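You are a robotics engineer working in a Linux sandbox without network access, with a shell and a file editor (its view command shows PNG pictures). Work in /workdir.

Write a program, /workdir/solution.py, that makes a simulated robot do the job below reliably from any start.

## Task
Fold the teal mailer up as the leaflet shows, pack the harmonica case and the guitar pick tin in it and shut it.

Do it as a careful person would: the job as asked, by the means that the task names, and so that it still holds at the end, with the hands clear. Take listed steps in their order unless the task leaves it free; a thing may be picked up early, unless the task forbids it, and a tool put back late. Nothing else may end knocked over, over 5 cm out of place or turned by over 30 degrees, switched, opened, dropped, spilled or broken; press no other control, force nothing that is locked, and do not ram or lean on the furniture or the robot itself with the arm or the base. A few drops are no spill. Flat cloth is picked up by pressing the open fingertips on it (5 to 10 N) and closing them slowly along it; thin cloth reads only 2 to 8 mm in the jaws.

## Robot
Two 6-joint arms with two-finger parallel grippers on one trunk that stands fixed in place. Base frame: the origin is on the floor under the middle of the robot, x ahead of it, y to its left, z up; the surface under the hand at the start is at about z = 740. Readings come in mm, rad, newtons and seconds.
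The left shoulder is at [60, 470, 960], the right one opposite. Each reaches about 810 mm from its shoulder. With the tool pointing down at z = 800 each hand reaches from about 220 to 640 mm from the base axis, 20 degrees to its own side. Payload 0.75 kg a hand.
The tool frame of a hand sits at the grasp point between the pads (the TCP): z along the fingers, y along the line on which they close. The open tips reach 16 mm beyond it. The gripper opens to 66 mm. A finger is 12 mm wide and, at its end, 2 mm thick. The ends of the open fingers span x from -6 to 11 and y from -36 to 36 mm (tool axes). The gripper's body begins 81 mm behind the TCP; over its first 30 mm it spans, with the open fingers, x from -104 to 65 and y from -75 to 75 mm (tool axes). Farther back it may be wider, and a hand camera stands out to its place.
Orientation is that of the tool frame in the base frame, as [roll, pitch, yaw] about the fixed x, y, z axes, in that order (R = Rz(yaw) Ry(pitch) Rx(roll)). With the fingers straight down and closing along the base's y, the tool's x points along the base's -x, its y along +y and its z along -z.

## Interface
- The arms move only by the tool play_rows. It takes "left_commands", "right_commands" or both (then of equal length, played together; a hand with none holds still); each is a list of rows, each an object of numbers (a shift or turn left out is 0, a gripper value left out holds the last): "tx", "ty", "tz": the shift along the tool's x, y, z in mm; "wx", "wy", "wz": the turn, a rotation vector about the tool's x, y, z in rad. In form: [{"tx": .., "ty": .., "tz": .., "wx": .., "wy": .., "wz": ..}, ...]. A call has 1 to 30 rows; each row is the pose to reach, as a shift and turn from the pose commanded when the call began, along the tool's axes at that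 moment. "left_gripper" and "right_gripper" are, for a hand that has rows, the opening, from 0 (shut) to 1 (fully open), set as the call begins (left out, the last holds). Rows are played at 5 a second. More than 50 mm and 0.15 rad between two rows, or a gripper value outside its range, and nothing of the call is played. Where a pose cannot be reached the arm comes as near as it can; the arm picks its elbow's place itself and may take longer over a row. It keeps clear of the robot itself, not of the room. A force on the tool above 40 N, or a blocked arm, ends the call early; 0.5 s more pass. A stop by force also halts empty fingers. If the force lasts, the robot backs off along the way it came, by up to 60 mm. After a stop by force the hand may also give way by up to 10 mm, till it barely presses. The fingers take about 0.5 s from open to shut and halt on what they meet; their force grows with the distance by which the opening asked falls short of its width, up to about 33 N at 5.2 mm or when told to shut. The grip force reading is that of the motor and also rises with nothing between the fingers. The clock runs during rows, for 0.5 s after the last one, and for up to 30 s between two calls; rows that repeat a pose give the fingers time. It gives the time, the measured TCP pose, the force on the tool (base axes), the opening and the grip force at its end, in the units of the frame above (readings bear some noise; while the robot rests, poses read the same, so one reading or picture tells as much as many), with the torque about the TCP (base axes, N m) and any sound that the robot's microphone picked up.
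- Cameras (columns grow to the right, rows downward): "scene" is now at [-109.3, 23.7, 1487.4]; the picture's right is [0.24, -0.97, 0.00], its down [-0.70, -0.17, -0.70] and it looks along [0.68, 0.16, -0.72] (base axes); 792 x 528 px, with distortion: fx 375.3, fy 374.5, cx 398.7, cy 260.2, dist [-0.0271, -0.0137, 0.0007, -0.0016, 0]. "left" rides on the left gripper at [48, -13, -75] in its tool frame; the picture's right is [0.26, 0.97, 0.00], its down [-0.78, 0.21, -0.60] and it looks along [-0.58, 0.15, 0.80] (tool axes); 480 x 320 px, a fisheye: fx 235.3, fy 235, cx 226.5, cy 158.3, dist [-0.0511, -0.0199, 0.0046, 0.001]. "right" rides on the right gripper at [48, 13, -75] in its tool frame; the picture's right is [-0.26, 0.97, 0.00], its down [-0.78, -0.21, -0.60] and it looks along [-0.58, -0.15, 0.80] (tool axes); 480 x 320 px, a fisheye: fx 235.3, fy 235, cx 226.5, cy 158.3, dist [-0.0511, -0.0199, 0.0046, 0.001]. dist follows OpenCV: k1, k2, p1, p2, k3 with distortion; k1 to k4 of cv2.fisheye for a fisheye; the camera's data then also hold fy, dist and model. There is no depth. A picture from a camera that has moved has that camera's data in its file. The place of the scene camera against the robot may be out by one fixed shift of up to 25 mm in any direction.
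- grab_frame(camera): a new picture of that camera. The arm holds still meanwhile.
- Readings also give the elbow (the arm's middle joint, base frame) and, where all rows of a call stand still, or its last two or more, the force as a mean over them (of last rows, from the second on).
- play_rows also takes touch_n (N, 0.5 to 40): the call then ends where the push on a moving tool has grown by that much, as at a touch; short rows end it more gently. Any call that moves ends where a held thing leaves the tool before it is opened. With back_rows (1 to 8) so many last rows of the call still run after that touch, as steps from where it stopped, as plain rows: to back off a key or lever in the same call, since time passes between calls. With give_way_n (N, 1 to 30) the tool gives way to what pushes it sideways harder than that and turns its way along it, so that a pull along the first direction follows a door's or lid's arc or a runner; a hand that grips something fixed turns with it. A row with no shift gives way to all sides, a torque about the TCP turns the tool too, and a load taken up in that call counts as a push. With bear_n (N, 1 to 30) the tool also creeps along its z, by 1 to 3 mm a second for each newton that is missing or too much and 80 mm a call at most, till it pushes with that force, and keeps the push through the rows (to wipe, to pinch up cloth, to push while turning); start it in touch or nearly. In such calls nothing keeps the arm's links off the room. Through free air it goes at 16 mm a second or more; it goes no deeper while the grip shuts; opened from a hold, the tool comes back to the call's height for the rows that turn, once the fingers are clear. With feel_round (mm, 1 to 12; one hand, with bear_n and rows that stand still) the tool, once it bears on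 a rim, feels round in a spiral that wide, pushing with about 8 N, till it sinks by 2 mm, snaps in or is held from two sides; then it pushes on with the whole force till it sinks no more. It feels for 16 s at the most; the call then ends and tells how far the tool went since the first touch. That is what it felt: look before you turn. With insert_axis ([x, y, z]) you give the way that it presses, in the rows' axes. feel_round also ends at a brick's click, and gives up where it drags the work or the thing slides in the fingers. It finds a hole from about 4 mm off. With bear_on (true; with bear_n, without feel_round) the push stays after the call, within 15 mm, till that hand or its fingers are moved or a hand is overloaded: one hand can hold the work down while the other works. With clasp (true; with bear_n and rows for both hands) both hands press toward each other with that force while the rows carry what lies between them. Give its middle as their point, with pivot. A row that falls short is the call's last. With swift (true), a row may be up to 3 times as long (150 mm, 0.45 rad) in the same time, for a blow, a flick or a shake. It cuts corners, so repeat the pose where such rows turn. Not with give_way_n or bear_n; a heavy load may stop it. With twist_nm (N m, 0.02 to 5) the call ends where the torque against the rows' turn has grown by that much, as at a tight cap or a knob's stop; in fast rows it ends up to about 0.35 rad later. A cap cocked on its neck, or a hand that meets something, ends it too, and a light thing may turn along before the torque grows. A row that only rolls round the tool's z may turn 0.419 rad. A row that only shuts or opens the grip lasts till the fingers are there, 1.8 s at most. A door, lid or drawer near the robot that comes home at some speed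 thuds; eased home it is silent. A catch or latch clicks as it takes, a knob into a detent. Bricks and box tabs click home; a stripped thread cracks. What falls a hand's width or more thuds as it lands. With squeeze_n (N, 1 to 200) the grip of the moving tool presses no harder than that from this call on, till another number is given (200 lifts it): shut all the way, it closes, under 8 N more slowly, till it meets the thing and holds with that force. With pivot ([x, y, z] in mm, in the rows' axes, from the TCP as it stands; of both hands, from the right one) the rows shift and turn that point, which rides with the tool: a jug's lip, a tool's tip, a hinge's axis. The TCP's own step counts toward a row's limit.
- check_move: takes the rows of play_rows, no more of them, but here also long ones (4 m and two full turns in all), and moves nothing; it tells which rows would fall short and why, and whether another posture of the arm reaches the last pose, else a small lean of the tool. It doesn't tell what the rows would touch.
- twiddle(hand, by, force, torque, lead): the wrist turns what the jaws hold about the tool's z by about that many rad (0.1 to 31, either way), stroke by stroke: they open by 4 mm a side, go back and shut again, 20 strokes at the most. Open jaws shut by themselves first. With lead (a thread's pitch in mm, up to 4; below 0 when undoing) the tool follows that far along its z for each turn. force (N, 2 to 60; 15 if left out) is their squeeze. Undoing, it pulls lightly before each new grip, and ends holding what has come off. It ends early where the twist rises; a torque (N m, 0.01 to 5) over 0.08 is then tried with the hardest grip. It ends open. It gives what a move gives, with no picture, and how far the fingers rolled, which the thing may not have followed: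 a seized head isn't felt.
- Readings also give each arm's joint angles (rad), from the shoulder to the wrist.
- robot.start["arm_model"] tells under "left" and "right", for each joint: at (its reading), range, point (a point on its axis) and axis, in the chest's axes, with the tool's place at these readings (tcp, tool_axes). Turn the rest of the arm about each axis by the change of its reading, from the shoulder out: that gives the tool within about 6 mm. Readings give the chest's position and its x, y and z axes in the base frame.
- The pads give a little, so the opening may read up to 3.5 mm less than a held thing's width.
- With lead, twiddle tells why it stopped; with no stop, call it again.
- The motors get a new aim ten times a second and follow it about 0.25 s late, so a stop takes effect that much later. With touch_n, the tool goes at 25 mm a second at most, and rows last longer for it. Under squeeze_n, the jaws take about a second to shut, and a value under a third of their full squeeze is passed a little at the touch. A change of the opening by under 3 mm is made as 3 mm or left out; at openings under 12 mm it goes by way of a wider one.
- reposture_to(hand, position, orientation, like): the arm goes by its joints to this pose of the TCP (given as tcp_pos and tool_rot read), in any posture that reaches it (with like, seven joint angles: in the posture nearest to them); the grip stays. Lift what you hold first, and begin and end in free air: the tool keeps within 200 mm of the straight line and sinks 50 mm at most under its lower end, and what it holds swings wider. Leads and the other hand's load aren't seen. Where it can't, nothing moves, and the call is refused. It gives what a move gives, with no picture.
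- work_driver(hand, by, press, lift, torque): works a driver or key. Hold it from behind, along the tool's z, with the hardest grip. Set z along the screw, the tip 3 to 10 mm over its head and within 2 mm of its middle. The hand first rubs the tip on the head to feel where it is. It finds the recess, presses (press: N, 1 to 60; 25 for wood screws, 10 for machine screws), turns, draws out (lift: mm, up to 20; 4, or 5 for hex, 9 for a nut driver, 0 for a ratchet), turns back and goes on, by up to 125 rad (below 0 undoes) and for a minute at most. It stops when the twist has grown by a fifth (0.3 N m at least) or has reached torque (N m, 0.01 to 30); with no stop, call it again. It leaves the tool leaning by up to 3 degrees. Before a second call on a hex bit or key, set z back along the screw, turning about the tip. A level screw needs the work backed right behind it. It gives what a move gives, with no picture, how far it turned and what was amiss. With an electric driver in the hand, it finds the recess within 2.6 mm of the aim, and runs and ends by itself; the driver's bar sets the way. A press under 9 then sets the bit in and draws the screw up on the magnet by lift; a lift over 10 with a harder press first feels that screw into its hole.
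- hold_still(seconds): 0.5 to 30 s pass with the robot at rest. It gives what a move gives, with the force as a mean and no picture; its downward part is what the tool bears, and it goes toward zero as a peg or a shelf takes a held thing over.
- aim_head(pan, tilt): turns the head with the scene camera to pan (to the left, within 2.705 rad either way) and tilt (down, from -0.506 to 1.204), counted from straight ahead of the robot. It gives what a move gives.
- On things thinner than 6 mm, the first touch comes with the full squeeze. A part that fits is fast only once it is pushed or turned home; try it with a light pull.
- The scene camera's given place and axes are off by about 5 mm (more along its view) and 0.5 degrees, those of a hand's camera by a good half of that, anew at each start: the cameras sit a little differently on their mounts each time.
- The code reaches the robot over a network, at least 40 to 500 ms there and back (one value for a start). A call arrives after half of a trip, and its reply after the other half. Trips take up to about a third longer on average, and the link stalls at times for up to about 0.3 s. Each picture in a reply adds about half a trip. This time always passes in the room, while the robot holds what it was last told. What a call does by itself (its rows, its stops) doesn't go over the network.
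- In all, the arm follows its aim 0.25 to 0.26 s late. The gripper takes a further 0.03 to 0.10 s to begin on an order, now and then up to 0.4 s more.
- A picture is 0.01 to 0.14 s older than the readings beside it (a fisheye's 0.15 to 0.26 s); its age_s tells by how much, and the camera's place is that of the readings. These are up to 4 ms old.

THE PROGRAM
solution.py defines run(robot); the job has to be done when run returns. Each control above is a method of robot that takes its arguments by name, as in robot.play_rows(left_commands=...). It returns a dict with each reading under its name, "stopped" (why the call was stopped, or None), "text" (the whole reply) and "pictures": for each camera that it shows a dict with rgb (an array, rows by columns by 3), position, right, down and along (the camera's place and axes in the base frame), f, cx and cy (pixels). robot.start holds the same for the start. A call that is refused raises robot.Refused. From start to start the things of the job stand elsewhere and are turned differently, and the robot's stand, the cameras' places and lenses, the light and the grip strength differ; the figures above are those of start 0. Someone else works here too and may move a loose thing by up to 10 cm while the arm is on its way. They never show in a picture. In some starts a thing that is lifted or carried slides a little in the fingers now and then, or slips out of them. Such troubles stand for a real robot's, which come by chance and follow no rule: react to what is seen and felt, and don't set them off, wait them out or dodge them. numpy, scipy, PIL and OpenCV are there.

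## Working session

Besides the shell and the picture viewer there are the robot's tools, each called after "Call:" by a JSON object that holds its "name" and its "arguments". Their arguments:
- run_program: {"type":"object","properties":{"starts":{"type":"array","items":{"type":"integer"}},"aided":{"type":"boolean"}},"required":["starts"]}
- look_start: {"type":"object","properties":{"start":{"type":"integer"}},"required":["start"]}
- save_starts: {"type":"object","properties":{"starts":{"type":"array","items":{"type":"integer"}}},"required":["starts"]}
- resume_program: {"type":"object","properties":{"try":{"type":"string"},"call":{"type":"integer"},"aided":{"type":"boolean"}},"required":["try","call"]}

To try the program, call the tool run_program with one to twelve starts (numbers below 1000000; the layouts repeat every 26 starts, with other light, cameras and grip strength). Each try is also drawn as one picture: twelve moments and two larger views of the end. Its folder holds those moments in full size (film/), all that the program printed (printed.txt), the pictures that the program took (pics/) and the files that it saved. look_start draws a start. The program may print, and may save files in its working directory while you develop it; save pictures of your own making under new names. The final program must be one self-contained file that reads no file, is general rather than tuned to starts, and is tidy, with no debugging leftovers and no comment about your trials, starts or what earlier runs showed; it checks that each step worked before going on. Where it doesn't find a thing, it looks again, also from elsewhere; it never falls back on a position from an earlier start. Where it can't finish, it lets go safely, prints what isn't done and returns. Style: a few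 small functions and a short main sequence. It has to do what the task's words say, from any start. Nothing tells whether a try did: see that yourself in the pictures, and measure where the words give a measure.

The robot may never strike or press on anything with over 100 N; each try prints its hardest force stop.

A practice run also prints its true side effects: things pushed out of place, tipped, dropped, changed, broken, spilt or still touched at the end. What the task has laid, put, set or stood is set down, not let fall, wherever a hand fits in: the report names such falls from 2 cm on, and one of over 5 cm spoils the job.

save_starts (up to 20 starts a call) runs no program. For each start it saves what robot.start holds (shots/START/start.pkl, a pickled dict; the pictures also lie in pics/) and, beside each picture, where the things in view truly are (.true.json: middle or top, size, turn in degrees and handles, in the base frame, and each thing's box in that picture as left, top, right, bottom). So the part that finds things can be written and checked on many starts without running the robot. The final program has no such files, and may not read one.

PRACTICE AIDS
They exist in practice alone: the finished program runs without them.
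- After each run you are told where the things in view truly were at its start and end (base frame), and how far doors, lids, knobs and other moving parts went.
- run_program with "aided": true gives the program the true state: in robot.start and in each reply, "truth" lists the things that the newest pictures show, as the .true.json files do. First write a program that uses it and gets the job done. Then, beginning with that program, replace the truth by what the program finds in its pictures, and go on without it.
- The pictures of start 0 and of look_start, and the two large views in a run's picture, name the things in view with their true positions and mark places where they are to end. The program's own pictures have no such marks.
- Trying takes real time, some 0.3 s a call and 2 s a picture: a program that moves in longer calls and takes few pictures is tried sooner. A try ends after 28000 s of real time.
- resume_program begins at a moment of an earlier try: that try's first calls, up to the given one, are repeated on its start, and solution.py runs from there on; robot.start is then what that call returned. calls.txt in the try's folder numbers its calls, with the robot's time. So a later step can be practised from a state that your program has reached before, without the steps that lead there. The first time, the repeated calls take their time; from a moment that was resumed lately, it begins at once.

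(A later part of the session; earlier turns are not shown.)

```bash
cd /workdir && cat src/kin.py src/model.py src/arm2.py
```

```text
import numpy as np
import cv2
from scipy.spatial.transform import Rotation as Rot

SIDE = {"left": 1, "right": -1}
UPPER, UPPER_BEND, FORE, HAND = 305.94, 0.1974, 300.0, 199.7
Q_LOW = np.array([-3.05, -1.81, 0.04, -3.05, -1.83, -3.05])
Q_HIGH = np.array([3.05, 1.22, 3.10, 3.05, 2.19, 3.05])
TOOL_ON_WRIST = np.array([[0.0, 0, 1], [0, 1, 0], [-1, 0, 0]])


def rx(a):
    c, s = np.cos(a), np.sin(a)
    return np.array([[1, 0, 0], [0, c, -s], [0, s, c]])


def ry(a):
    c, s = np.cos(a), np.sin(a)
    return np.array([[c, 0, s], [0, 1, 0], [-s, 0, c]])


def rz(a):
    c, s = np.cos(a), np.sin(a)
    return np.array([[c, -s, 0], [s, c, 0], [0, 0, 1]])


def pose(R=None, p=(0, 0, 0)):
    T = np.eye(4)
    if R is not None:
        T[:3, :3] = R
    T[:3, 3] = p
    return T


def inv(T):
    return pose(T[:3, :3].T, -T[:3, :3].T @ T[:3, 3])


def apply(T, P):
    return np.asarray(P, float) @ T[:3, :3].T + T[:3, 3]


def unit(v):
    v = np.asarray(v, float)
    return v / np.linalg.norm(v)


def rotvec(R):
    return Rot.from_matrix(R).as_rotvec()


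def turn(w):
    return cv2.Rodrigues(np.asarray(w, float))[0]


def blend(A, B, t):
    return pose(A[:3, :3] @ turn(t * rotvec(A[:3, :3].T @ B[:3, :3])), A[:3, 3] + t * (B[:3, 3] - A[:3, 3]))


def forward(s, q, links=False):
    shoulder = np.array([60.0, 470.0 * s, 960.0])
    R = rz(-s * q[0])
    elbow = shoulder + R @ [UPPER * np.sin(q[1] + UPPER_BEND), 0, UPPER * np.cos(q[1] + UPPER_BEND)]
    R = R @ ry(q[1] + q[2] - np.pi / 2)
    wrist = elbow + FORE * R[:, 0]
    R = R @ rx(-s * q[3]) @ ry(q[4]) @ rx(-s * q[5])
    T = pose(R @ TOOL_ON_WRIST, wrist + HAND * R[:, 0])
    return (T, shoulder, elbow, wrist) if links else T


def inverse(s, T, near=None):
    d = T[:3, 3] - HAND * T[:3, 2] - [60.0, 470.0 * s, 960.0]
    reach = np.linalg.norm(d)
    if not 120 < reach < UPPER + FORE - 1:
        return None
    azimuth = np.arctan2(d[1], d[0])
    lean = np.arctan2(np.hypot(d[0], d[1]), d[2]) - np.arccos((UPPER**2 + reach**2 - FORE**2) / (2 * UPPER * reach))
    bend = np.pi - np.arccos((UPPER**2 + FORE**2 - reach**2) / (2 * UPPER * FORE))
    M = (rz(azimuth) @ ry(lean + bend - np.pi / 2)).T @ T[:3, :3] @ TOOL_ON_WRIST.T
    best = None
    for flip in (1, -1):
        pitch = flip * np.arccos(np.clip(M[0, 0], -1, 1))
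        roll = np.arctan2(flip * M[1, 0], -flip * M[2, 0])
        spin = np.arctan2(flip * M[0, 1], flip * M[0, 2])
        q = np.array([-s * azimuth, lean - UPPER_BEND, bend + UPPER_BEND, -s * roll, pitch, -s * spin])
        if near is None:
            return q
        if best is None or np.abs(q - near).sum() < np.abs(best - near).sum():
            best = q
    return best


def jacobian(s, q, point=(0, 0, 0)):
    T, shoulder, elbow, wrist = forward(s, q, True)
    side = rz(-s * q[0])[:, 1]
    fore = unit(wrist - elbow)
    axes = np.array([[0, 0, -s], side, side, -s * fore, turn(-s * q[3] * fore) @ side, -s * T[:3, 2]])
    levers = apply(T, point) - np.array([shoulder, shoulder, elbow, wrist, wrist, wrist])
    return np.vstack([np.cross(axes, levers).T, axes.T])


# The blank in its own frame: u toward the lid, v to the left, z up from the table (mm).
# Each panel: the panel it hangs on, its direction from the crease, the crease's distance.
MID = 1.5
CREASES = {"front": ("base", (-1, 0), 54), "back": ("base", (1, 0), 54),
           "lid": ("back", (1, 0), 119), "flap": ("lid", (1, 0), 223.4)}
for _hand, _s in SIDE.items():
    for _name, _parent, _at in (("outer", "base", 88.3), ("top", _hand + " outer", 153.3), ("inner", _hand + " top", 160),
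                                ("front ear", "front", 85), ("back ear", "back", 85), ("wing", "lid", 77)):
        CREASES[f"{_hand} {_name}"] = (_parent, (0, _s), _at)


def folded(panel, angles):
    if panel == "base":
        return np.eye(4)
    parent, (du, dv), at = CREASES[panel]
    R = turn(np.radians(angles.get(panel, 0)) * np.array([dv, -du, 0]))
    pivot = np.array([du * at, dv * at, MID])
    return folded(parent, angles) @ pose(R, pivot - R @ pivot)

import pickle, json
np.set_printoptions(suppress=True,linewidth=200,precision=1)
LOG=[]
STIFF=np.array([55,290,230,60,110,20.])
TIP=np.array([3.,0,16])
def droop(s,q):
    T,sh,el,wr=forward(s,q,True)
    load=-jacobian(s,q,[-20,0,-100])[2]
    side=rz(-s*q[0])[:,0]
    load[1]+=.3*(el-sh)@side+.8*(wr-sh)@side;load[2]+=.8*(wr-el)@side
    sag=load*[0,.0195,.012,.04,.04,0]
    return sag*1e-3,np.array([3.2,3.5+.012*load[1],6.5,4.4,4.2,4.4])*1e-3
class Bot:
    def __init__(self, robot, off, fresh=True):
        self.robot=robot; self.read=robot.start; self.off=off; self.truth=robot.start.get('truth');self.cmd={}
        for h in SIDE:
            p=np.round(self.read[h+'_tcp_pos'],1)+[0,0,6];o=list(self.read[h+'_tool_rot'])
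            self.read=robot.reposture_to(hand=h,position=list(map(float,p)),orientation=o,like=list(self.read[h+'_joint angles']))
            self.cmd[h]=pose(Rot.from_euler('xyz',o).as_matrix(),p)
        self.want={h:self.true(h) for h in SIDE}; self.at={h:self.q(h)+off[h] for h in SIDE};self.F={h:np.zeros(3) for h in SIDE}
        self.way={h:np.zeros(6) for h in SIDE};self.trim={h:np.zeros((2,6)) for h in SIDE};self.moved={h:np.zeros(6) for h in SIDE}
    def measured(self,h):
        return pose(Rot.from_euler('xyz',self.read[h+'_tool_rot']).as_matrix(),self.read[h+'_tcp_pos'])
    def q(self,h):
        q=np.delete(np.array(self.read[h+'_joint angles'],float),2);f=inverse(SIDE[h],self.measured(h),q)
        return q if f is None or np.abs(f-q).max()>.02 else f
    def true(self,h): return forward(SIDE[h],self.q(h)+self.off[h])
    def comp(self,h,path,F=None):
        s=SIDE[h];out=[];at=self.at[h];way=self.way[h];self.moved[h]=np.zeros(6)
        F0=self.F[h];F=F0 if F is None else np.array(F,float)
        for k,T in enumerate(path):
            q=inverse(s,T,at);f=(F0+(F-F0)*(k+1)/len(path)) if F.ndim==1 else F[min(k,len(F)-1)]
            assert q is not None and (q>Q_LOW).all() and (q<Q_HIGH).all(),(h,T[:3,3],q)
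            m=np.abs(q-at)>np.array([1,1,1.5,3,2,4])*1e-3;d=np.sign(q-at)
            self.moved[h]=np.where(m,np.where(d==way,self.moved[h],0)+np.abs(q-at),self.moved[h])
            way=np.where(m,d,way);at=np.where(m,q,at);sag,band=droop(s,q)
            out.append(forward(s,q-self.off[h]+way*band-sag-self.trim[h][0]-self.trim[h][1]*way+jacobian(s,q,TIP)[:3].T@f/STIFF/1000))
        self.want[h]=path[-1];self.F[h]=f;self.at[h]=at;self.way[h]=way
        return out
    def play(self,paths,grip={},F={},free=False,**kw):
        n=max(len(p) for p in paths.values())
        paths={h:self.comp(h,list(p)+[p[-1]]*(n-len(p)),F.get(h)) for h,p in paths.items()}
        for i in range(0,n,30):
            a=dict(kw)
            for h,p in paths.items():
                rows=[]
                for T in p[i:i+30]:
                    D=inv(self.cmd[h])@T
                    rows.append(dict(zip(('tx','ty','tz','wx','wy','wz'),map(float,np.r_[D[:3,3],rotvec(D[:3,:3])]))))
                a[h+'_commands']=rows
                if h in grip: a[h+'_gripper']=float(grip[h])
            r=self.robot.play_rows(**a); self.read=r; self.truth=r.get('truth')
            for h,p in paths.items(): self.cmd[h]=p[i:i+30][-1]
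            LOG.append(dict(cmd={h:self.cmd[h].copy() for h in SIDE},want=dict(self.want),moved=list(paths),read={k:v for k,v in r.items() if k not in('pictures','truth')}))
            ex=[l for l in r['text'].split('\n') if not l.startswith(('left_','right_','chest','head','time_s','stop','left joints','right joints'))]
            if r['stopped']: raise RuntimeError(r['stopped'])
            if r['stopped'] or ex: print('  !!',r['time_s'],r['stopped'],ex)
        if free:
            for h in paths:
                q=self.q(h)+self.off[h];e=np.clip(q-self.at[h],-.005,.005)*(self.moved[h]>0)
                self.trim[h]+=.2*np.array([e,e*self.way[h]]);self.at[h]=q
        return r
    def settle(self,h,pt=TIP,tol=(1.5,1.5,.8),n=4):
        for i in range(n):
            e=apply(self.true(h),pt)-apply(self.want[h],pt)
            if (np.abs(e)<tol).all(): break
            self.play({h:[self.want[h]]*2},free=True)
        return i
    def line(self,h,goals,step=25,rstep=0.1):
        out=[];A=self.want[h]
        for B in goals:
            n=int(np.ceil(max(np.linalg.norm(B[:3,3]-A[:3,3])/step,np.linalg.norm(rotvec(A[:3,:3].T@B[:3,:3]))/rstep,1e-3)))
            out+=[blend(A,B,(i+1)/n) for i in range(n)];A=B
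        return out
    def jline(self,h,B):
        s=SIDE[h];a=inverse(s,self.want[h],self.q(h));b=inverse(s,B,a)
        assert b is not None,B
        for n in range(1,200):
            P=[forward(s,a+(b-a)*i/n) for i in range(n+1)]
            if all(np.linalg.norm(x[:3,3]-y[:3,3])<28 and np.linalg.norm(rotvec(x[:3,:3].T@y[:3,:3]))<0.1 for x,y in zip(P,P[1:])): return P[1:]
    def go(self,h,*goals,grip=None,step=25,F=None,hold=0,**kw):
        return self.play({h:self.line(h,goals,step)+[goals[-1]]*hold},{} if grip is None else {h:grip},{h:F},**kw)
    def jgo(self,h,goal,grip=None):
        return self.play({h:self.jline(h,goal)},{} if grip is None else {h:grip},free=True)
    def pic(self,c):
        r=self.robot.grab_frame(camera=c);self.truth=r.get('truth')
        LOG.append(dict(pic=c,data=r['pictures'][c],truth=self.truth,true={h:self.true(h) for h in SIDE},read={k:v for k,v in self.read.items() if k not in('pictures','truth')}))
        return r['pictures'][c]
    def box(self):
        m=[t for t in self.truth if t['name']=='teal mailer']
        if m: self.B=pose(rz(np.radians(m[0]['yaw']+90)),m[0]['centre'][:2]+[740]);self.m=m[0]
        return self.B
    def show(self,tag,h=None,pt=TIP,only=None):
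        B=self.box();m=self.m
        a={''.join(w[0] for w in t['name'].split()[2:]):t['now'] for t in self.truth if 'now' in t}
        s=''
        if h: s='tip %s err %s F %s w %.1f'%(apply(inv(B)@self.true(h),pt),B[:3,:3].T@(apply(self.true(h),pt)-apply(self.want[h],pt)),B[:3,:3].T@np.array(self.read[h+'_contact_force']),self.read[h+'_width'])
        print(tag,s,'| %d %d %d y%d t%d'%(*m['centre'],m['yaw']+90,m['tilt']),' '.join('%s %.0f'%(k,v) for k,v in sorted(a.items()) if abs(v)>0.7 and (only is None or k in only)))
def hand(z,y,p,pt=TIP):
    z=unit(z);y=unit(np.array(y,float)-z*np.dot(y,z));R=np.c_[np.cross(y,z),y,z];return pose(R,np.array(p,float)-R@pt)
def up(T,d): return pose(T[:3,:3],T[:3,3]+[0,0,d])
def dump(): pickle.dump(LOG,open('log.pkl','wb'));print('\n'*3000)
OFF0={'left':np.array([1.6,-7.4,7.7,4.5,-10.1,8.7])*1e-3,'right':np.array([2.7,-6,9.3,-21.3,.4,13.5])*1e-3}
def sind(a): return np.sin(np.radians(a))
def cosd(a): return np.cos(np.radians(a))
```

```bash
cd /workdir && cat exp/lib2.py exp/steps.py exp/run.py dr
```

```text
Z=np.array([0,0,1.]);DOWN=np.diag([-1.,1,-1]);rad=np.radians;OTHER={'left':'right','right':'left'}
def tool(lu=0,lv=0,spin=0): return turn(rad([-lv,lu,0]))@rz(rad(spin))@DOWN
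def at(b,h,p,R,y=0):
    M=np.diag([1,SIDE[h],1,1]);return b.B@M@pose(R,np.array(p,float)-R@(TIP+[0,y,0]))@M
def tip(b,h,y=0): return apply(inv(b.B)@b.true(h),TIP+[0,SIDE[h]*y,0])*[1,SIDE[h],1]
def vec(b,h,F): return b.B[:3,:3]@(np.array(F,float)*[1,SIDE[h],1])
def own(h,panel,a):
    M=np.diag([1,SIDE[h],1,1]);return M@folded(panel,a)@M
def relax(b,h):
    b.want[h]=b.true(h);b.at[h]=b.q(h)+b.off[h];return b.want[h]
def shift(T,d): return pose(T[:3,:3],T[:3,3]+d)
def ang(b,**k):
    b.robot.ang=dict(getattr(b.robot,'ang',{}),**{n.replace('_',' '):v for n,v in k.items()})
def hold(b,h,u,v,R,F=18,high=90):
    b.jgo(h,at(b,h,[u,v,high],R),grip=0);b.go(h,at(b,h,[u,v,12],R),free=True);b.go(h,at(b,h,[u,v,2],R),step=5)
    b.go(h,relax(b,h),F=[0,0,-F],hold=2)
def release(b,h,d=90):
    b.go(h,b.want[h],F=[0,0,0],hold=1);b.go(h,b.want[h]@pose(None,[0,0,-d]),free=True)
def flick(b,h,panel,p,path,R,y,N=4.5,high=45):
    e=np.zeros(3);p=np.r_[p,0.]
    T=lambda out,z,a={}:at(b,h,apply(own(h,panel,a),p+[0,out,z])+e,R,y)
    b.jgo(h,T(4,high),grip=1);b.go(h,T(4,10),free=True);b.go(h,T(4,-.7),step=4)
    relax(b,h);e=(tip(b,h,y)-p)*[1,0,1];push=lambda a:vec(b,h,own(h,panel,a)[:3,:3]@[0,-N,0])
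    b.go(h,T(0,0),F=push({})+[0,0,-1],hold=2);relax(b,h);e=tip(b,h,y)-p
    b.robot.ang=dict(getattr(b.robot,'ang',{}),**path[-1])
    b.play({h:[T(0,0,a) for a in path]},F={h:[push(a) for a in path]});show(b,'flick e %s'%e,h,y)
    b.go(h,T(15,.5,path[-1]),F=[0,0,0])
def show(b,tag,h=None,y=0):
    B=b.B;b.show(tag,h,TIP+[0,SIDE[h or 'left']*y,0]);b.B=B
def look(b,tag='',c='scene'): b.pic(c);b.box();show(b,tag)
def angle(b,key): return ([t['now'] for t in b.truth if t['name']=='teal mailer '+key]+[-99])[0]
def flat(x,y,a): return pose(rz(a),[x,y,740])
def xya(B): return np.array([B[0,3],B[1,3],np.arctan2(B[1,0],B[0,0])])
def drag(b,goal,where=(0,125),down=5,mu=.45):
    B=b.box();P={h:np.array([where[0],s*where[1],3.]) for h,s in SIDE.items()}
    O={h:np.diag([1,s,1,1])@pose(tool(-6,15,-37),-tool(-6,15,-37)@TIP)@np.diag([1,s,1,1]) for h,s in SIDE.items()}
    T=lambda h,B,dz=0:shift(O[h],apply(B,P[h])+[0,0,dz])
    b.play({h:b.jline(h,T(h,B,40)) for h in SIDE},{h:0 for h in SIDE},free=True)
    b.play({h:b.line(h,[T(h,B,9)]) for h in SIDE},free=True);b.play({h:b.line(h,[T(h,B,-1)],4) for h in SIDE})
    for h in SIDE: P[h]=apply(inv(B),apply(relax(b,h),TIP))
    now=xya(B);goal=np.array(goal,float);aim=goal.copy()
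    for it in range(4):
        n=int(max(np.linalg.norm(apply(flat(*aim),P[h])-apply(flat(*now),P[h])) for h in SIDE)/10)+1
        path=[flat(*(now+(aim-now)*k/n)) for k in range(n+1)]
        F={h:[np.r_[mu*(down+3)*unit(apply(c,P[h])-apply(a,P[h]))[:2],-down] for a,c in zip(path,path[1:])] for h in SIDE}
        b.play({h:[T(h,c) for c in path] for h in SIDE},F={h:[[0,0,-down]]+F[h] for h in SIDE})
        l,r=[apply(relax(b,h),TIP) for h in SIDE];d=P['left']-P['right'];a=np.arctan2((l-r)[1],(l-r)[0])-np.arctan2(d[1],d[0])
        now=np.r_[((l+r)/2-rz(a)@(P['left']+P['right'])/2)[:2],a]
        if (np.abs(now-goal)<[4,4,.02]).all(): break
    b.robot.moved=flat(*now)
    b.play({h:[b.want[h]]*2 for h in SIDE},F={h:[0,0,0] for h in SIDE});b.play({h:b.line(h,[up(b.want[h],50)]) for h in SIDE},free=True)
class Proxy:
    def __init__(s,r):
        s.r=r;s.ang={}
        if type(r).__name__=="Mock": r.proxy=s
    def __getattr__(s,k): return getattr(s.r,k)
KAPPA=.042;LEN={'front':170,'back':170,'lid':154,'flap':144,'outer':111,'top':104,'inner':102,'ear':58,'wing':95}
lerp=np.interp
def stiff(panel): return KAPPA*LEN[panel.split()[-1]]
def moment(panel,a,rest): return stiff(panel)*max(0,a-max(rest,.52*a-2))
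def A(b): return b.robot.ang
def MOCK(b): return type(b.robot.r).__name__=='Mock'
NAMES={'back':'back wall','front':'front wall','lid':'lid','flap':'tuck flap'}
for _h in SIDE: NAMES.update({_h+' outer':_h+' outer wall',_h+' top':_h+' wall top',_h+' inner':_h+' inner wall',_h+' wing':_h+' lid wing',_h+' front ear':_h+' front ear',_h+' back ear':_h+' back ear'})
def see(b,tag='',c='scene'):
    look(b,tag,c)
    if not MOCK(b): b.robot.ang=dict(A(b),**{k:angle(b,n) for k,n in NAMES.items() if angle(b,n)!=-99})
def lever(panel,p):
    _,d,x=CREASES[panel];return abs(p[0]*d[0]+p[1]*abs(d[1])-x)
def sweep(b,h,panel,angles,point,orient,y=0,rest=None,tag=None,**kw):
    rest=A(b).get(panel,0) if rest is None else rest;P=[];F=[]
    for a in angles:
        M=own(h,panel,dict(A(b),**{panel:a}));p=point(a);P.append(at(b,h,apply(M,p),orient(a,M[:3,:3]),y));F.append(vec(b,h,M[:3,2]*moment(panel,a,rest)/lever(panel,p)))
    ang(b,**{panel:angles[-1]});b.play({h:P},F={h:F},**kw)
    if tag: show(b,tag,h,y)
def steps(a,c,d=5): return np.linspace(a,c,int(np.ceil(abs(c-a)/d))+1)[1:]
def fold(b,h,panel,start,peak,point,orient,y=0,dwell=4,d=5,back=14,via=()):
    rest=A(b).get(panel,0)
    for a in (*via,peak): sweep(b,h,panel,steps(start,a,d),point,orient,y,rest,'  %s %d'%(panel,a));start=a
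    b.robot.hold_still(seconds=dwell);rest=max(rest,.575*peak)
    sweep(b,h,panel,steps(peak,rest-back,d),point,orient,y,rest);ang(b,**{panel:rest})
def back_off(b,h,d,**kw): b.go(h,b.want[h]@pose(None,[0,0,-d]),free=True,F=[0,0,0],**kw)
def get_under(b,h,panel,u,v,path,N):
    for attempt in range(4):
        flick(b,h,panel,(u,v),path,tool(0,8),33,N=N,high=25 if attempt else 45)
        W=lambda v,z,lean:at(b,h,[u,v,z],tool(0,lean),33);ang(b,**{k:.45*a for k,a in path[-1].items()})
        b.go(h,W(v+8,22,35),W(v+6,8,48),free=True);b.go(h,W(v+6,2,48),step=4);b.go(h,W(v-20,2.5,52),step=6);t=tip(b,h,33);show(b,' probe',h,33)
        if t[1]<v-8 and t[2]<4.2 or MOCK(b): return
        b.go(h,W(v+6,3,48),W(v+8,25,40));b.box()
    raise RuntimeError('no way under '+panel)
def raise_wall(b,h,wall,peak=92):
    d=1 if wall=='back' else -1;ear='%s %s ear'%(h,wall)
    get_under(b,h,ear,88*d,134,[{ear:a} for a in (1,3,7,14,22,30,36)],6)
    point=lambda a:[d*lerp(a,[4,30],[100,108]),lerp(a,[4,20],[90,74]),0]
    orient=lambda a,R:R@rz(rad(-d*lerp(a,[10,45],[0,20 if d>0 else 38])))@tool(0,lerp(a,[4,40],[58,86]))
    ang(b,**{ear:28,wall:4});M=own(h,wall,A(b));b.go(h,at(b,h,apply(M,point(4)),orient(4,M[:3,:3]),33),step=7,F=vec(b,h,[0,-1.5,1]));ang(b,**{ear:8,wall:0})
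    fold(b,h,wall,4,peak,point,orient,33,dwell=3,via=(40,),back=20);back_off(b,h,75)
def back_wall(b):
    h='left';hold(b,'right',-25,20,tool(-31,22,25));see(b,'held');raise_wall(b,h,'back');see(b,'raised');a0=A(b)['back']
    def P(bk,l,v=66):
        M=own(h,'lid',{'back':bk,'lid':l});return at(b,h,apply(M,[174,v,1.5]),M[:3,:3]@rz(rad(-14))@tool(0,90,0))
    b.go(h,P(a0,0,150),free=True);b.go(h,P(a0,0),free=True,step=15);b.go(h,*[P(a0,0)]*5,grip=0,squeeze_n=30);show(b,'pinch',h)
    def drive(ws,lid,rest):
        F=[vec(b,h,own(h,'back',{'back':a})[:3,2]*(moment('back',a,rest[0])+moment('lid',-lid(a),rest[1]))/65) for a in ws]
        ang(b,back=ws[-1],lid=lid(ws[-1]));b.play({h:[P(a,lid(a)) for a in ws]},F={h:F});see(b,'drive %d'%ws[-1]);show(b,'',h)
    for top in (90,115,140,165): drive(steps(a0,top),lambda a:min(0,78-a),(A(b)['back']*0+40,0));a0=top
    b.robot.hold_still(seconds=5)
    drive(steps(165,93),lambda a:lerp(a,[93,165],[-48,-87]),(93,48));b.go(h,*[b.want[h]]*4,grip=1,F=[0,0,0]);back_off(b,h,90);see(b,'back done')
    release(b,'right')
def front_wall(b):
    h='left';hold(b,'right',-5,25,tool(-10,25,0));see(b,'held');raise_wall(b,h,'front');see(b,'raised');release(b,'right',60)
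    hold(b,'right',30,25,tool(-10,22,0),high=60);see(b,'held');a0=A(b)['front']
    point=lambda a:[-110,lerp(a,[50,165],[45,45]),-lerp(a,[45,80],[6,0])];orient=lambda a,R:tool(-28,lerp(a,[50,120],[15,25]),0)
    T=at(b,h,apply(own(h,'front',{'front':a0-12}),point(a0)),orient(a0,0))
    b.jgo(h,T@pose(None,[0,0,-60]),grip=0);b.go(h,T,free=True)
    fold(b,h,'front',a0-12,163,point,orient,dwell=5,via=(90,120,145),back=10);back_off(b,h,70);see(b,'front done');release(b,'right')
def ear(b,h,wall):
    d=1 if wall=='back' else -1;name='%s %s ear'%(h,wall);a0=A(b).get(name,0)-18
    point=lambda a:[d*74,85+lerp(a,[-40,20],[42,35]),-lerp(a,[-40,0],[6,1])]
    orient=lambda a,R:tool(d*lerp(a,[-50,0,90,165],[35,28,0,-27]),lerp(a,[-50,0,90,165],[50,52,40,32]),0)
    M=own(h,name,dict(A(b),**{name:a0}));T=at(b,h,apply(M,point(a0)),orient(a0,0))
    b.jgo(h,shift(T,vec(b,h,[0,55,25])),grip=0);b.go(h,T,free=True)
    fold(b,h,name,a0,163,point,orient,dwell=4,d=8,via=(30,90,130),back=14);b.go(h,shift(b.want[h],vec(b,h,[0,50,60])),free=True,F=[0,0,0]);see(b,name)
def hold_side(b,h): hold(b,h,-8,22,tool(-6,14,75));see(b,'held')
def ears(b,h):
    hold_side(b,OTHER[h]);ear(b,h,'front');ear(b,h,'back');release(b,OTHER[h])
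def run(robot):
  try:
    b=Bot(Proxy(robot),OFF0);ang(b,back=88,lid=-49,left_back_ear=-43,right_back_ear=-43);see(b,'start')
    drag(b,(395,10,0));see(b,'dragged');front_wall(b)
    ears(b,'left');ears(b,'right')
  finally: dump()
#!/bin/bash
cd /workdir; ./mk src/kin.py src/model.py src/arm2.py exp/lib2.py exp/steps.py "$1"; python3 dry.py $2 2>&1 | cut -c1-400 | grep -E "REP|Err|^ok|string.*line"
```

```bash
cd /workdir && cat dry.py design.py d1.py last mk; cat flat.py
```

```text
"kinematic dry run of solution.py: joint limits, wrist singularity, table / plate / other-arm clearance"
import pickle,sys,json,os,numpy as np
from scipy.spatial import cKDTree
exec(open('/workdir/src/kin.py').read())
a=open('/workdir/src/arm2.py').read();exec(a[a.index('def droop'):a.index('class Bot')])
def boxpts(x,y,z,n=4): return np.array([(a,b,c) for a in np.linspace(*x,n) for b in np.linspace(*y,n) for c in np.linspace(*z,n)])
BODY=np.vstack([boxpts((-27,18),(-75,75),(-78,-97),6),boxpts((-104,-35),(-25,25),(-96,-132)),boxpts((20,62),(-25,25),(-73,-92),3),boxpts((-30,30),(-30,30),(-100,-230),4)])
def fingers(w): return np.array([(x,s*(w/2+y),z) for s in(1,-1) for z,xs,t in((-10,(-14,15),14),(-45,(-32,25),30),(-70,(-32,25),30)) for x in xs for y in(0,t)])
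exec(open('/workdir/src/model.py').read())
import cv2
def rect(u0,u1,v0,v1): return [(u0,v0),(u1,v0),(u1,v1),(u0,v1)]
POLY={'base':rect(-54,54,-88,88),'front':rect(-118,-54,-85,85),'back':rect(54,119,-85,85),'lid':rect(119,223.4,-77,77),'flap':rect(223.4,282,-72,72)}
for _h,_s in SIDE.items():
    ear=[(57.5,85),(57.5,134),(101.5,134),(115.3,110),(116.5,85)]
    for n,p in (('outer',rect(-55.5,55.5,88.3,153.3)),('top',rect(-52,52,153.3,160)),('inner',rect(-51,51,160,225)),('back ear',ear),('front ear',[(-u,v) for u,v in ear]),('wing',[(123,77),(124.5,86),(141,112),(166,132),(199.5,132),(218,77)])): POLY[_h+' '+n]=[(u,v*_s) for u,v in p]
def sdist(poly,P):
    A=np.array(poly,float);E=np.roll(A,-1,0)-A;N=np.c_[E[:,1],-E[:,0]];N/=np.linalg.norm(N,axis=1)[:,None];N*=np.sign(((A-A.mean(0))*N).sum(1))[:,None]
    d=((P[:,None,:2]-A)*N).sum(2).max(1);z=np.abs(P[:,2]-1.5)-1.5
    return np.where((d>0)&(z>0),np.hypot(d,z),np.maximum(d,z))
def dense(x,y,z,d=4): return np.stack(np.meshgrid(*[np.linspace(*r,int(abs(r[1]-r[0])/d)+2) for r in(x,y,z)]),-1).reshape(-1,3)
def parts(h,w):
    s=SIDE[h];o={'rail':dense((-27,18),(-75,75),(-78,-97)),'d405':dense((-104,-35),(-22,22),(-96,-132),5),'cam':dense((25,60),(-s*28,s*2),(-73,-90)),'body':dense((-30,30),(-30,30),(-100,-230),7)}
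    for f in(1,-1):
        P=[]
        for z in np.arange(6,-71,-3.):
            P.append(dense((np.interp(-z,[-16,45],[-3,-32]),np.interp(-z,[-16,45],[9,25])),(f*w/2,f*(w/2+np.interp(-z,[-16,45],[2,30]))),(z,z),4)[::2])
        o['f+' if f==s else 'f-']=np.vstack(P)
    return o
class Mock:
    proxy=None;last={};rep={};marks=[]
    def panels(s,h,t,w):
        if s.proxy is None: return
        A=s.proxy.ang;a={k:s.last.get(k,0)*(1-t)+v*t for k,v in A.items()};T=inv(s.B())@forward(SIDE[h],s.a[h]);key=(h,round(s.r[h+'_width']))
        if key not in s.cache: s.cache[key]=parts(*key)
        for n,poly in POLY.items():
            M=inv(folded(n,a))@T
            for k,P in s.cache[key].items():
                if sdist(poly,apply(M,P.mean(0)[None]))[0]>100: continue
                d=sdist(poly,apply(M,P)).min();name='%s %s/%s'%(h[0],k,n.replace('left','l').replace('right','r'))
                if d<(0 if k[0]=='f' else 5) and not(k[0]=='f' and (n=='base' or s.a[h] is not None and forward(SIDE[h],s.a[h])[2,3]<755)): w.setdefault(name,[]).append((round(d),round(t,1)))
    cache={}
    def B(s):
        m=[t for t in s.r['truth'] if t['name']=='teal mailer'][0]
        if s.proxy is not None and 'moved' in s.proxy.__dict__:
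            B=s.proxy.__dict__.pop('moved');m['centre']=[B[0,3],B[1,3],741];m['yaw']=np.degrees(np.arctan2(B[1,0],B[0,0]))-90
        return pose(rz(np.radians(m['yaw']+90)),list(m['centre'][:2])+[740])
    class Refused(Exception): pass
    def __init__(s,n):
        s.start=pickle.load(open('/workdir/shots/%d/start.pkl'%n,'rb'));s.r={k:v for k,v in s.start.items() if k!='pictures'}
        s.r['truth']=s.start['truth']=json.load(open('/workdir/shots/%d/pics/000_scene.true.json'%n))['things'];s.n=0
        s.T={h:pose(Rot.from_euler('xyz',s.r[h+'_tool_rot']).as_matrix(),s.r[h+'_tcp_pos']) for h in SIDE}
        s.q={h:np.delete(s.r[h+'_joint angles'],2) for h in SIDE};s.rows=0;s.a=dict(s.q)
    def pts(s,h):
        T,sh,el,wr=forward(SIDE[h],s.a[h],True);return np.vstack([apply(T,np.vstack([BODY,fingers(s.r[h+'_width'])]))])
    def play_rows(s,**a):
        pw={};s.n+=1;T0=dict(s.T);hs=[h for h in SIDE if h+'_commands' in a];w={}
        def note(k,v,lim):
            if v<lim: w[k]=round(min(w.get(k,v),v),2)
        for h in hs:
            if h+'_gripper' in a: s.r[h+'_width']=66*a[h+'_gripper']
        for i in range(len(a[hs[0]+'_commands'])):
            s.rows+=1
            for h in hs:
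                r=a[h+'_commands'][i];T=T0[h]@pose(turn([r[k] for k in('wx','wy','wz')]),[r[k] for k in('tx','ty','tz')])
                D=inv(s.T[h])@T;assert np.linalg.norm(D[:3,3])<50 and np.linalg.norm(rotvec(D[:3,:3]))<.15,('row too long',s.n,i,h)
                q=inverse(SIDE[h],T,s.q[h]);note(h[0]+' jump',-np.abs(q-s.q[h]).max(),-.3);s.q[h]=q;s.T[h]=T;sg,bd=droop(SIDE[h],q);s.a[h]=np.clip(s.a[h],q+sg-bd,q+sg+bd)
                note(h[0]+' limit%d'%np.minimum(q-Q_LOW,Q_HIGH-q).argmin(),np.minimum(q-Q_LOW,Q_HIGH-q).min(),.12);note(h[0]+' sing',abs(q[4]),.12);note(h[0]+' elbow',q[2]-UPPER_BEND,.45)
                P=s.pts(h);note(h[0]+' table',P[:,2].min()-740,6);m=P[:,0]<195
                if m.any(): note(h[0]+' plate',P[m,2].min()-833,10)
            for h in SIDE: s.panels(h,(i+1)/len(a[hs[0]+'_commands']),pw)
            note('hands',cKDTree(s.pts('left')).query(s.pts('right'))[0].min(),35)
        if s.proxy: s.last=dict(s.proxy.ang)
        for k,v in pw.items():
            if os.environ.get('ALL') or k[2]!='f': s.rep.setdefault(k,[]).append((min(v)[0],s.n))
        for k,v in w.items(): s.rep.setdefault(k,[]).append((v,s.n))
        if os.environ.get('V'): print('   [call %d]'%s.n,{k:float(v) for k,v in w.items()},*[h[0]+str(s.q[h].round(1)) for h in hs])
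        for h in hs:
            T=forward(SIDE[h],s.a[h]);s.r[h+'_tcp_pos']=list(T[:3,3]);s.r[h+'_tool_rot']=list(Rot.from_matrix(T[:3,:3]).as_euler('xyz'));s.r[h+'_joint angles']=list(np.insert(s.a[h],2,0))
        return dict(s.r,stopped=None,text='time_s')
    def hold_still(s,seconds): s.n+=1;return dict(s.r,stopped=None,text='time_s')
    def reposture_to(s,hand,position,orientation,like=None):
        s.n+=1;s.T[hand]=pose(Rot.from_euler('xyz',orientation).as_matrix(),position);s.q[hand]=inverse(SIDE[hand],s.T[hand],s.q[hand]);return dict(s.r,stopped=None,text='time_s')
    def aim_head(s,**k): s.n+=1;return dict(s.r,stopped=None,text='time_s')
    def grab_frame(s,camera): s.n+=1;return dict(pictures=s.start['pictures'],truth=s.r['truth'])
if __name__=='__main__':
    g={'__name__':'x'};exec(open('/workdir/solution.py').read(),g);g['dump']=lambda:0
    if not os.environ.get('V'): g['print']=lambda *a,**k:(Mock.marks.append('%s:%d'%(a[0].strip().replace(' ','_'),m.n)) if a[1:2]==('',) else 0)
    m=Mock(int(sys.argv[1]) if len(sys.argv)>1 else 0);g['STIFF']=g['STIFF']*1e6
    try: g['run'](m)
    finally:
        for k,v in m.rep.items():
            c=[n for _,n in v];r=[];
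            for n in c:
                if r and n-r[-1][1]<=3: r[-1][1]=n
                else: r.append([n,n])
            print('REP %s %g@%d in'%(k,*min(v)),' '.join('%d-%d'%tuple(x) for x in r))
        print('REP marks',' '.join(m.marks))
    print('ok',m.n,'calls',m.rows,'rows')
"offline choice of hand leans: clearance from card, table, plate, other hand, joint limits"
from dry import *
from scipy.optimize import differential_evolution
rad=np.radians;TIP=np.array([3.,0,16]);DOWN=np.diag([-1.,1,-1]);lerp=np.interp
def tool(lu=0,lv=0,spin=0): return turn(rad([-lv,lu,0]))@rz(rad(spin))@DOWN
def shell(x,y,z,d):
    P=dense(x,y,z,d);lo,hi=P.min(0),P.max(0);return P[((P==lo)|(P==hi)).sum(1)>=2]
def cloud(w):
    o=[shell((-27,18),(-75,75),(-78,-97),11),shell((-104,-35),(-22,22),(-96,-132),11),shell((25,60),(-28,2),(-73,-90),11),shell((-30,30),(-30,30),(-100,-230),25)]
    for f in(1,-1):
        for z in np.r_[16:-46:-6.,-55,-65]:
            o.append(np.array([(x,f*(w/2+y),z) for x in(lerp(-z,[-16,45],[-3,-32]),lerp(-z,[-16,45],[3,-3]),lerp(-z,[-16,45],[9,25])) for y in(0,lerp(-z,[-16,45],[2,30]))]))
    return np.vstack(o)
CL={}
class State:
    "distance field of the card; panels thickened on the side a hand must not be is not needed as the clouds are dense"
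    def __init__(s,a):
        P=[]
        for n,poly in POLY.items():
            Q=np.array(poly,float);g=dense((Q[:,0].min(),Q[:,0].max()),(Q[:,1].min(),Q[:,1].max()),(1.5,1.5),2.5)[::2];g=g[sdist(poly,g)<=0.01]
            P.append(apply(folded(n,a),g))
        s.t=cKDTree(np.vstack(P))
def place(p,R,y=0): return pose(R,np.array(p,float)-R@(TIP+[0,y,0]))
BOXES=[(385,-30),(395,30)]
def margin(S,T,w,y=0,s=1,boxes=None,skip=14,contact=None):
    "T: own-side pose; s=-1: the hand works on the right. Returns named margins (mm-like)"
    if w not in CL: CL[w]=cloud(w)
    C=CL[w];far=np.min([np.linalg.norm(C-TIP-[0,k,0],axis=1) for k in (contact or [y])],0);P=apply(T,C);m=far>skip;k=np.minimum(1,far[m]/70)
    o={'card':((S.t.query(P[m]*[1,s,1],distance_upper_bound=40)[0].clip(0,40)-1.5)/k).min(),'table':(P[m,2]/k).min()}
    for x,yy in boxes or BOXES:
        o['plate']=min(o.get('plate',99),np.maximum(P[:,0]+x-185,P[:,2]-93).min())
        q=inverse(1,pose(None,[x,yy,740])@T,np.array([.8,.7,1.6,.6,.8,.3]))
        if q is None: o['limit']=-50;continue
        o['limit']=min(o.get('limit',99),100*np.minimum(q-Q_LOW,Q_HIGH-q).min(),60*(q[2]-UPPER_BEND-.3));o['sing']=min(o.get('sing',99),45*abs(q[4]))
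    return o,P*[1,s,1]
def solve(fun,bounds,n=25,pop=10,seed=0,x0=None):
    def cost(x):
        M=fun(x);return np.log(sum(np.exp(-np.clip(v,-60,60)/3.) for o in M for v in o.values()))*3
    r=differential_evolution(cost,bounds,maxiter=n,popsize=pop,seed=seed,polish=False,x0=x0,tol=1e-4);x=np.round(r.x);report(fun,x);return x
def report(fun,x):
    M=fun(x);print(x.astype(int).tolist(),{k:[round(o[k]) for o in M if k in o] for k in {k for o in M for k in o} if min(o[k] for o in M if k in o)<14})
def pair(S,T,w,y,H,**k):
    a,P=margin(S,T,w,y,**k);b,Q=margin(S,H,0,s=-1,boxes=k.get('boxes'));a['hands']=cKDTree(P).query(Q)[0].min()-8;a.update({'h'+k:v for k,v in b.items()});return a
from design import *
import sys
base={'back':88,'lid':-49,'left back ear':-43,'right back ear':-43}
if sys.argv[1]=='front':
    As=(40,60,90,120,145,165);S={a:State(dict(base,front=a)) for a in As}
    def f(x):
        H=place([x[0],x[1],3],tool(*x[2:5]))
        return [pair(S[a],place(apply(folded('front',{'front':a}),[-110,x[5],-lerp(a,[45,80],[6,0])]),tool(*[lerp(a,[40,140],[x[6+i],x[9+i]]) for i in range(3)])),0,0,H,skip=22) for a in As]
    for seed in (0,1): solve(f,[(15,35),(0,50),(-20,10),(0,40),(-200,90),(20,75),(-45,0),(0,60),(-100,60),(-45,10),(0,60),(-100,60)],seed=seed,n=40,pop=6)
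else:
  for wall,d,extra in (('back',1,{}),('front',-1,{'left back ear':95})):
    n='left %s ear'%wall;As=(-40,0,45,90,130,165)
    S={a:State({**base,'front':90,'right back ear':95,'right front ear':95,**extra,n:a}) for a in As}
    def f(x):
        H=place([x[0],x[1],3],tool(*x[2:5]))
        return [pair(S[a],place(apply(folded(n,{'back':88,'front':90,n:a}),[d*74,85+lerp(a,[-40,45],[44,35]),-lerp(a,[-40,30],[8,0])]),tool(*[lerp(a,[45,165],[x[5+i],x[8+i]]) for i in range(3)])),0,0,H,skip=24) for a in As]
    for seed in (0,): solve(f,[(-20,15),(0,40),(-15,10),(0,30),(-200,90),(-30,30),(20,65),(-120,60),(-35,35),(10,60),(-120,60)],seed=seed,n=40,pop=6)
#!/usr/bin/env python3
import glob,sys
from PIL import Image
r=sorted(glob.glob('/workdir/runs/*'))[-1]
print(r);print('\n'.join(l for l in open(r+'/printed.txt').read().split('\n') if l))
f=sorted(x for x in glob.glob(r+'/pics/*.png') if '/000_' not in x)[-int(sys.argv[1]) if len(sys.argv)>1 else -9:]
W=Image.new('RGB',(1440,320*((len(f)+2)//3) or 1))
for i,x in enumerate(f):
    im=Image.open(x)
    if 'scene' in x: im=im.crop((290,190,620,410)).resize((480,320),Image.LANCZOS)
    W.paste(im,(i%3*480,i//3*320))
W.save('/workdir/v/a.png')
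#!/bin/bash
cd /workdir; cat "$@" > solution.py; python3 -m py_compile solution.py
exec(open('/workdir/src/kin.py').read())
import pickle,sys
from scipy.ndimage import map_coordinates
from scipy.optimize import least_squares
np.set_printoptions(suppress=True,linewidth=200,precision=1)
def proj(p,C):
    x,y,z=C[...,0],C[...,1],C[...,2];k=p['dist']
    if p['model']=='fisheye':
        r=np.hypot(x,y);t=np.arctan2(r,z);td=t*(1+k[0]*t**2+k[1]*t**4+k[2]*t**6+k[3]*t**8);s=td/np.maximum(r,1e-9);a,b=x*s,y*s
    else:
        x=x/z;y=y/z;r2=x*x+y*y;f=1+k[0]*r2+k[1]*r2**2+k[4]*r2**3
        a=x*f+2*k[2]*x*y+k[3]*(r2+2*x*x);b=y*f+k[2]*(r2+2*y*y)+2*k[3]*x*y
    return np.stack([p['f']*a+p['cx'],p['fy']*b+p['cy']],-1)
def campose(p):
    U,_,V=np.linalg.svd(np.c_[p['right'],p['down'],p['along']]);return pose(U@V,p['position'])
half=[(-118,11),(-118,85),None,(-116,88),(-115,110),(-101,134),(-57.5,134),None,(-55.5,136),(-55.5,153.3),None,(-51.3,155),(-48.6,224),None,(-48.6,224),(-42,224),None,(-16,224),(16,224),None,(42,224),(48.6,224),None,(48.6,224),(51.3,155),None,(55.5,153.3),(55.5,136),None,(57.5,134),(101.5,134),(115.3,110),(116.5,88),None,(124.5,86),(131,99),(141,112),(166,132.2),(199.5,132.2),(217.7,79),None,(225,72.1),(264,72.1),(276.5,66.5),(282,55),(282,0),None,
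 (16.6,84),(16.6,79),(41.7,79),(41.7,84),(16.6,84),None,(-41.7,84),(-41.7,79),(-16.6,79),(-16.6,84),(-41.7,84)]
def samples(half,d=4):
    P=[];N=[];I=[]
    for i,(a,b) in enumerate(zip(half,half[1:])):
        if a is None or b is None: continue
        a=np.array(a,float);b=np.array(b,float);L=np.linalg.norm(b-a);n=max(1,int(L/d));t=(b-a)/L
        for j in range(n):
            p=a+(b-a)*(j+.5)/n
            for s in (1,-1): P.append([p[0],s*p[1],1.5]);N.append([-t[1],s*t[0],0]);I.append(i)
    return np.array(P),np.array(N),np.array(I)
MP,MN,MI=samples(half)
def chroma(p):
    f=cv2.GaussianBlur(p['rgb'].astype(np.float32),(0,0),0.7);return (f[...,1]+f[...,2])/2-f[...,0],f
def fit(p,T,ranges=(30,20,12,8,5,3,3)):
    "T: model->camera"
    c,f=chroma(p);H,W=c.shape;rel=c/(f.sum(-1)/3+8)
    for rg in ranges:
        q=proj(p,apply(T,MP));t=proj(p,apply(T,MP+np.cross(MN,[0,0,1])))-q;o=proj(p,apply(T,MP+MN))-q
        n=np.c_[-t[:,1],t[:,0]];n/=np.linalg.norm(n,axis=1)[:,None];n*=np.sign((n*o).sum(1))[:,None]
        s=np.arange(-rg-3,rg+3.1,.5);X=q[:,None]+n[:,None]*s[:,None]
        v=map_coordinates(c,[X[...,1],X[...,0]],order=1,cval=np.nan);r=map_coordinates(rel,[X[...,1],X[...,0]],order=1,cval=np.nan)
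        g=v[:,4:-8]-v[:,8:-4];ok=(r[:,:-12]>0.35)&(r[:,12:]<-0.15)
        sl=MI>=len(half)-11;ok[sl]=(r[sl,:-12]>0.35)&(r[sl,10:-2]<0.2)&(rg<=5)
        g=np.nan_to_num(np.where(ok,g,0))*np.exp(-.5*(s[6:-6]/(rg*.8))**2);j=g.argmax(1);good=g.max(1)>8
        d=np.zeros(len(q))
        for i in np.where(good)[0]:
            w=v[i,j[i]:j[i]+13];lev=w[0]*.5+min(0,w[-1])*0.25;k=np.argmax(w<lev)
            if k==0: good[i]=False;continue
            d[i]=s[j[i]+k-1]+.5*(w[k-1]-lev)/(w[k-1]-w[k])
        tgt=(q+n*d[:,None])[good];nn=n[good];PP=MP[good]
        def res(x): return ((proj(p,apply(pose(turn(x[:3]),x[3:])@T,PP))-tgt)*nn).sum(1)
        if good.sum()<20: return None
        o=least_squares(res,np.zeros(6),loss='cauchy',f_scale=max(.5,rg/6),x_scale=[.01]*3+[1]*3,max_nfev=15);T=pose(turn(o.x[:3]),o.x[3:])@T
    return T,o.fun,good,tgt,nn
def load(run):
    L=pickle.load(open(run+'/log.pkl','rb'));m=[t for t in L[0]['start']['truth'] if t['name']=='teal mailer'][0]
    return L,pose(rz(np.radians(m['yaw']+90)),m['centre'][:2]+[741.5])
if __name__=='__main__':
  for run in sys.argv[1:]:
    L,B=load(run);out=[];ims=[]
    for e in L:
        if e.get('pic') not in SIDE: continue
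        p=e['data'];h=e['pic'];C=campose(p);o=fit(p,inv(C)@B)
        if o is None: continue
        T,r,good,tgt,nn=o;Ct=B@inv(T);rd=e['read'];M=pose(Rot.from_euler('xyz',rd[h+'_tool_rot']).as_matrix(),rd[h+'_tcp_pos']);Mt=Ct@inv(C)@M
        out.append(dict(h=h,T=T,M=M,Mt=Mt,C=C,q=np.delete(rd[h+'_joint angles'],2),good=good,tgt=tgt,nn=nn,r=r,p=p,cmd=e['cmd'][h]))
        if len(out)%3==0: print(h[0],good.sum(),'%.2f'%np.median(np.abs(r)),'dp',Mt[:3,3]-M[:3,3],'dR base',np.degrees(rotvec(Mt[:3,:3]@M[:3,:3].T)),'tool',np.degrees(rotvec(M[:3,:3].T@Mt[:3,:3])))
        im=cv2.resize(p['rgb'],None,fx=1.5,fy=1.5)
        for x in proj(p,apply(T,MP)): cv2.circle(im,tuple(((x+.5)*1.5-.5).round().astype(int)),1,(255,0,0),-1)
        ims.append(im)
    pickle.dump(out,open(run+'/fits.pkl','wb'))
    cv2.imwrite('v/a.png',np.vstack([np.hstack(ims[1:3]),np.hstack(ims[-4:-2])])[...,::-1])
```

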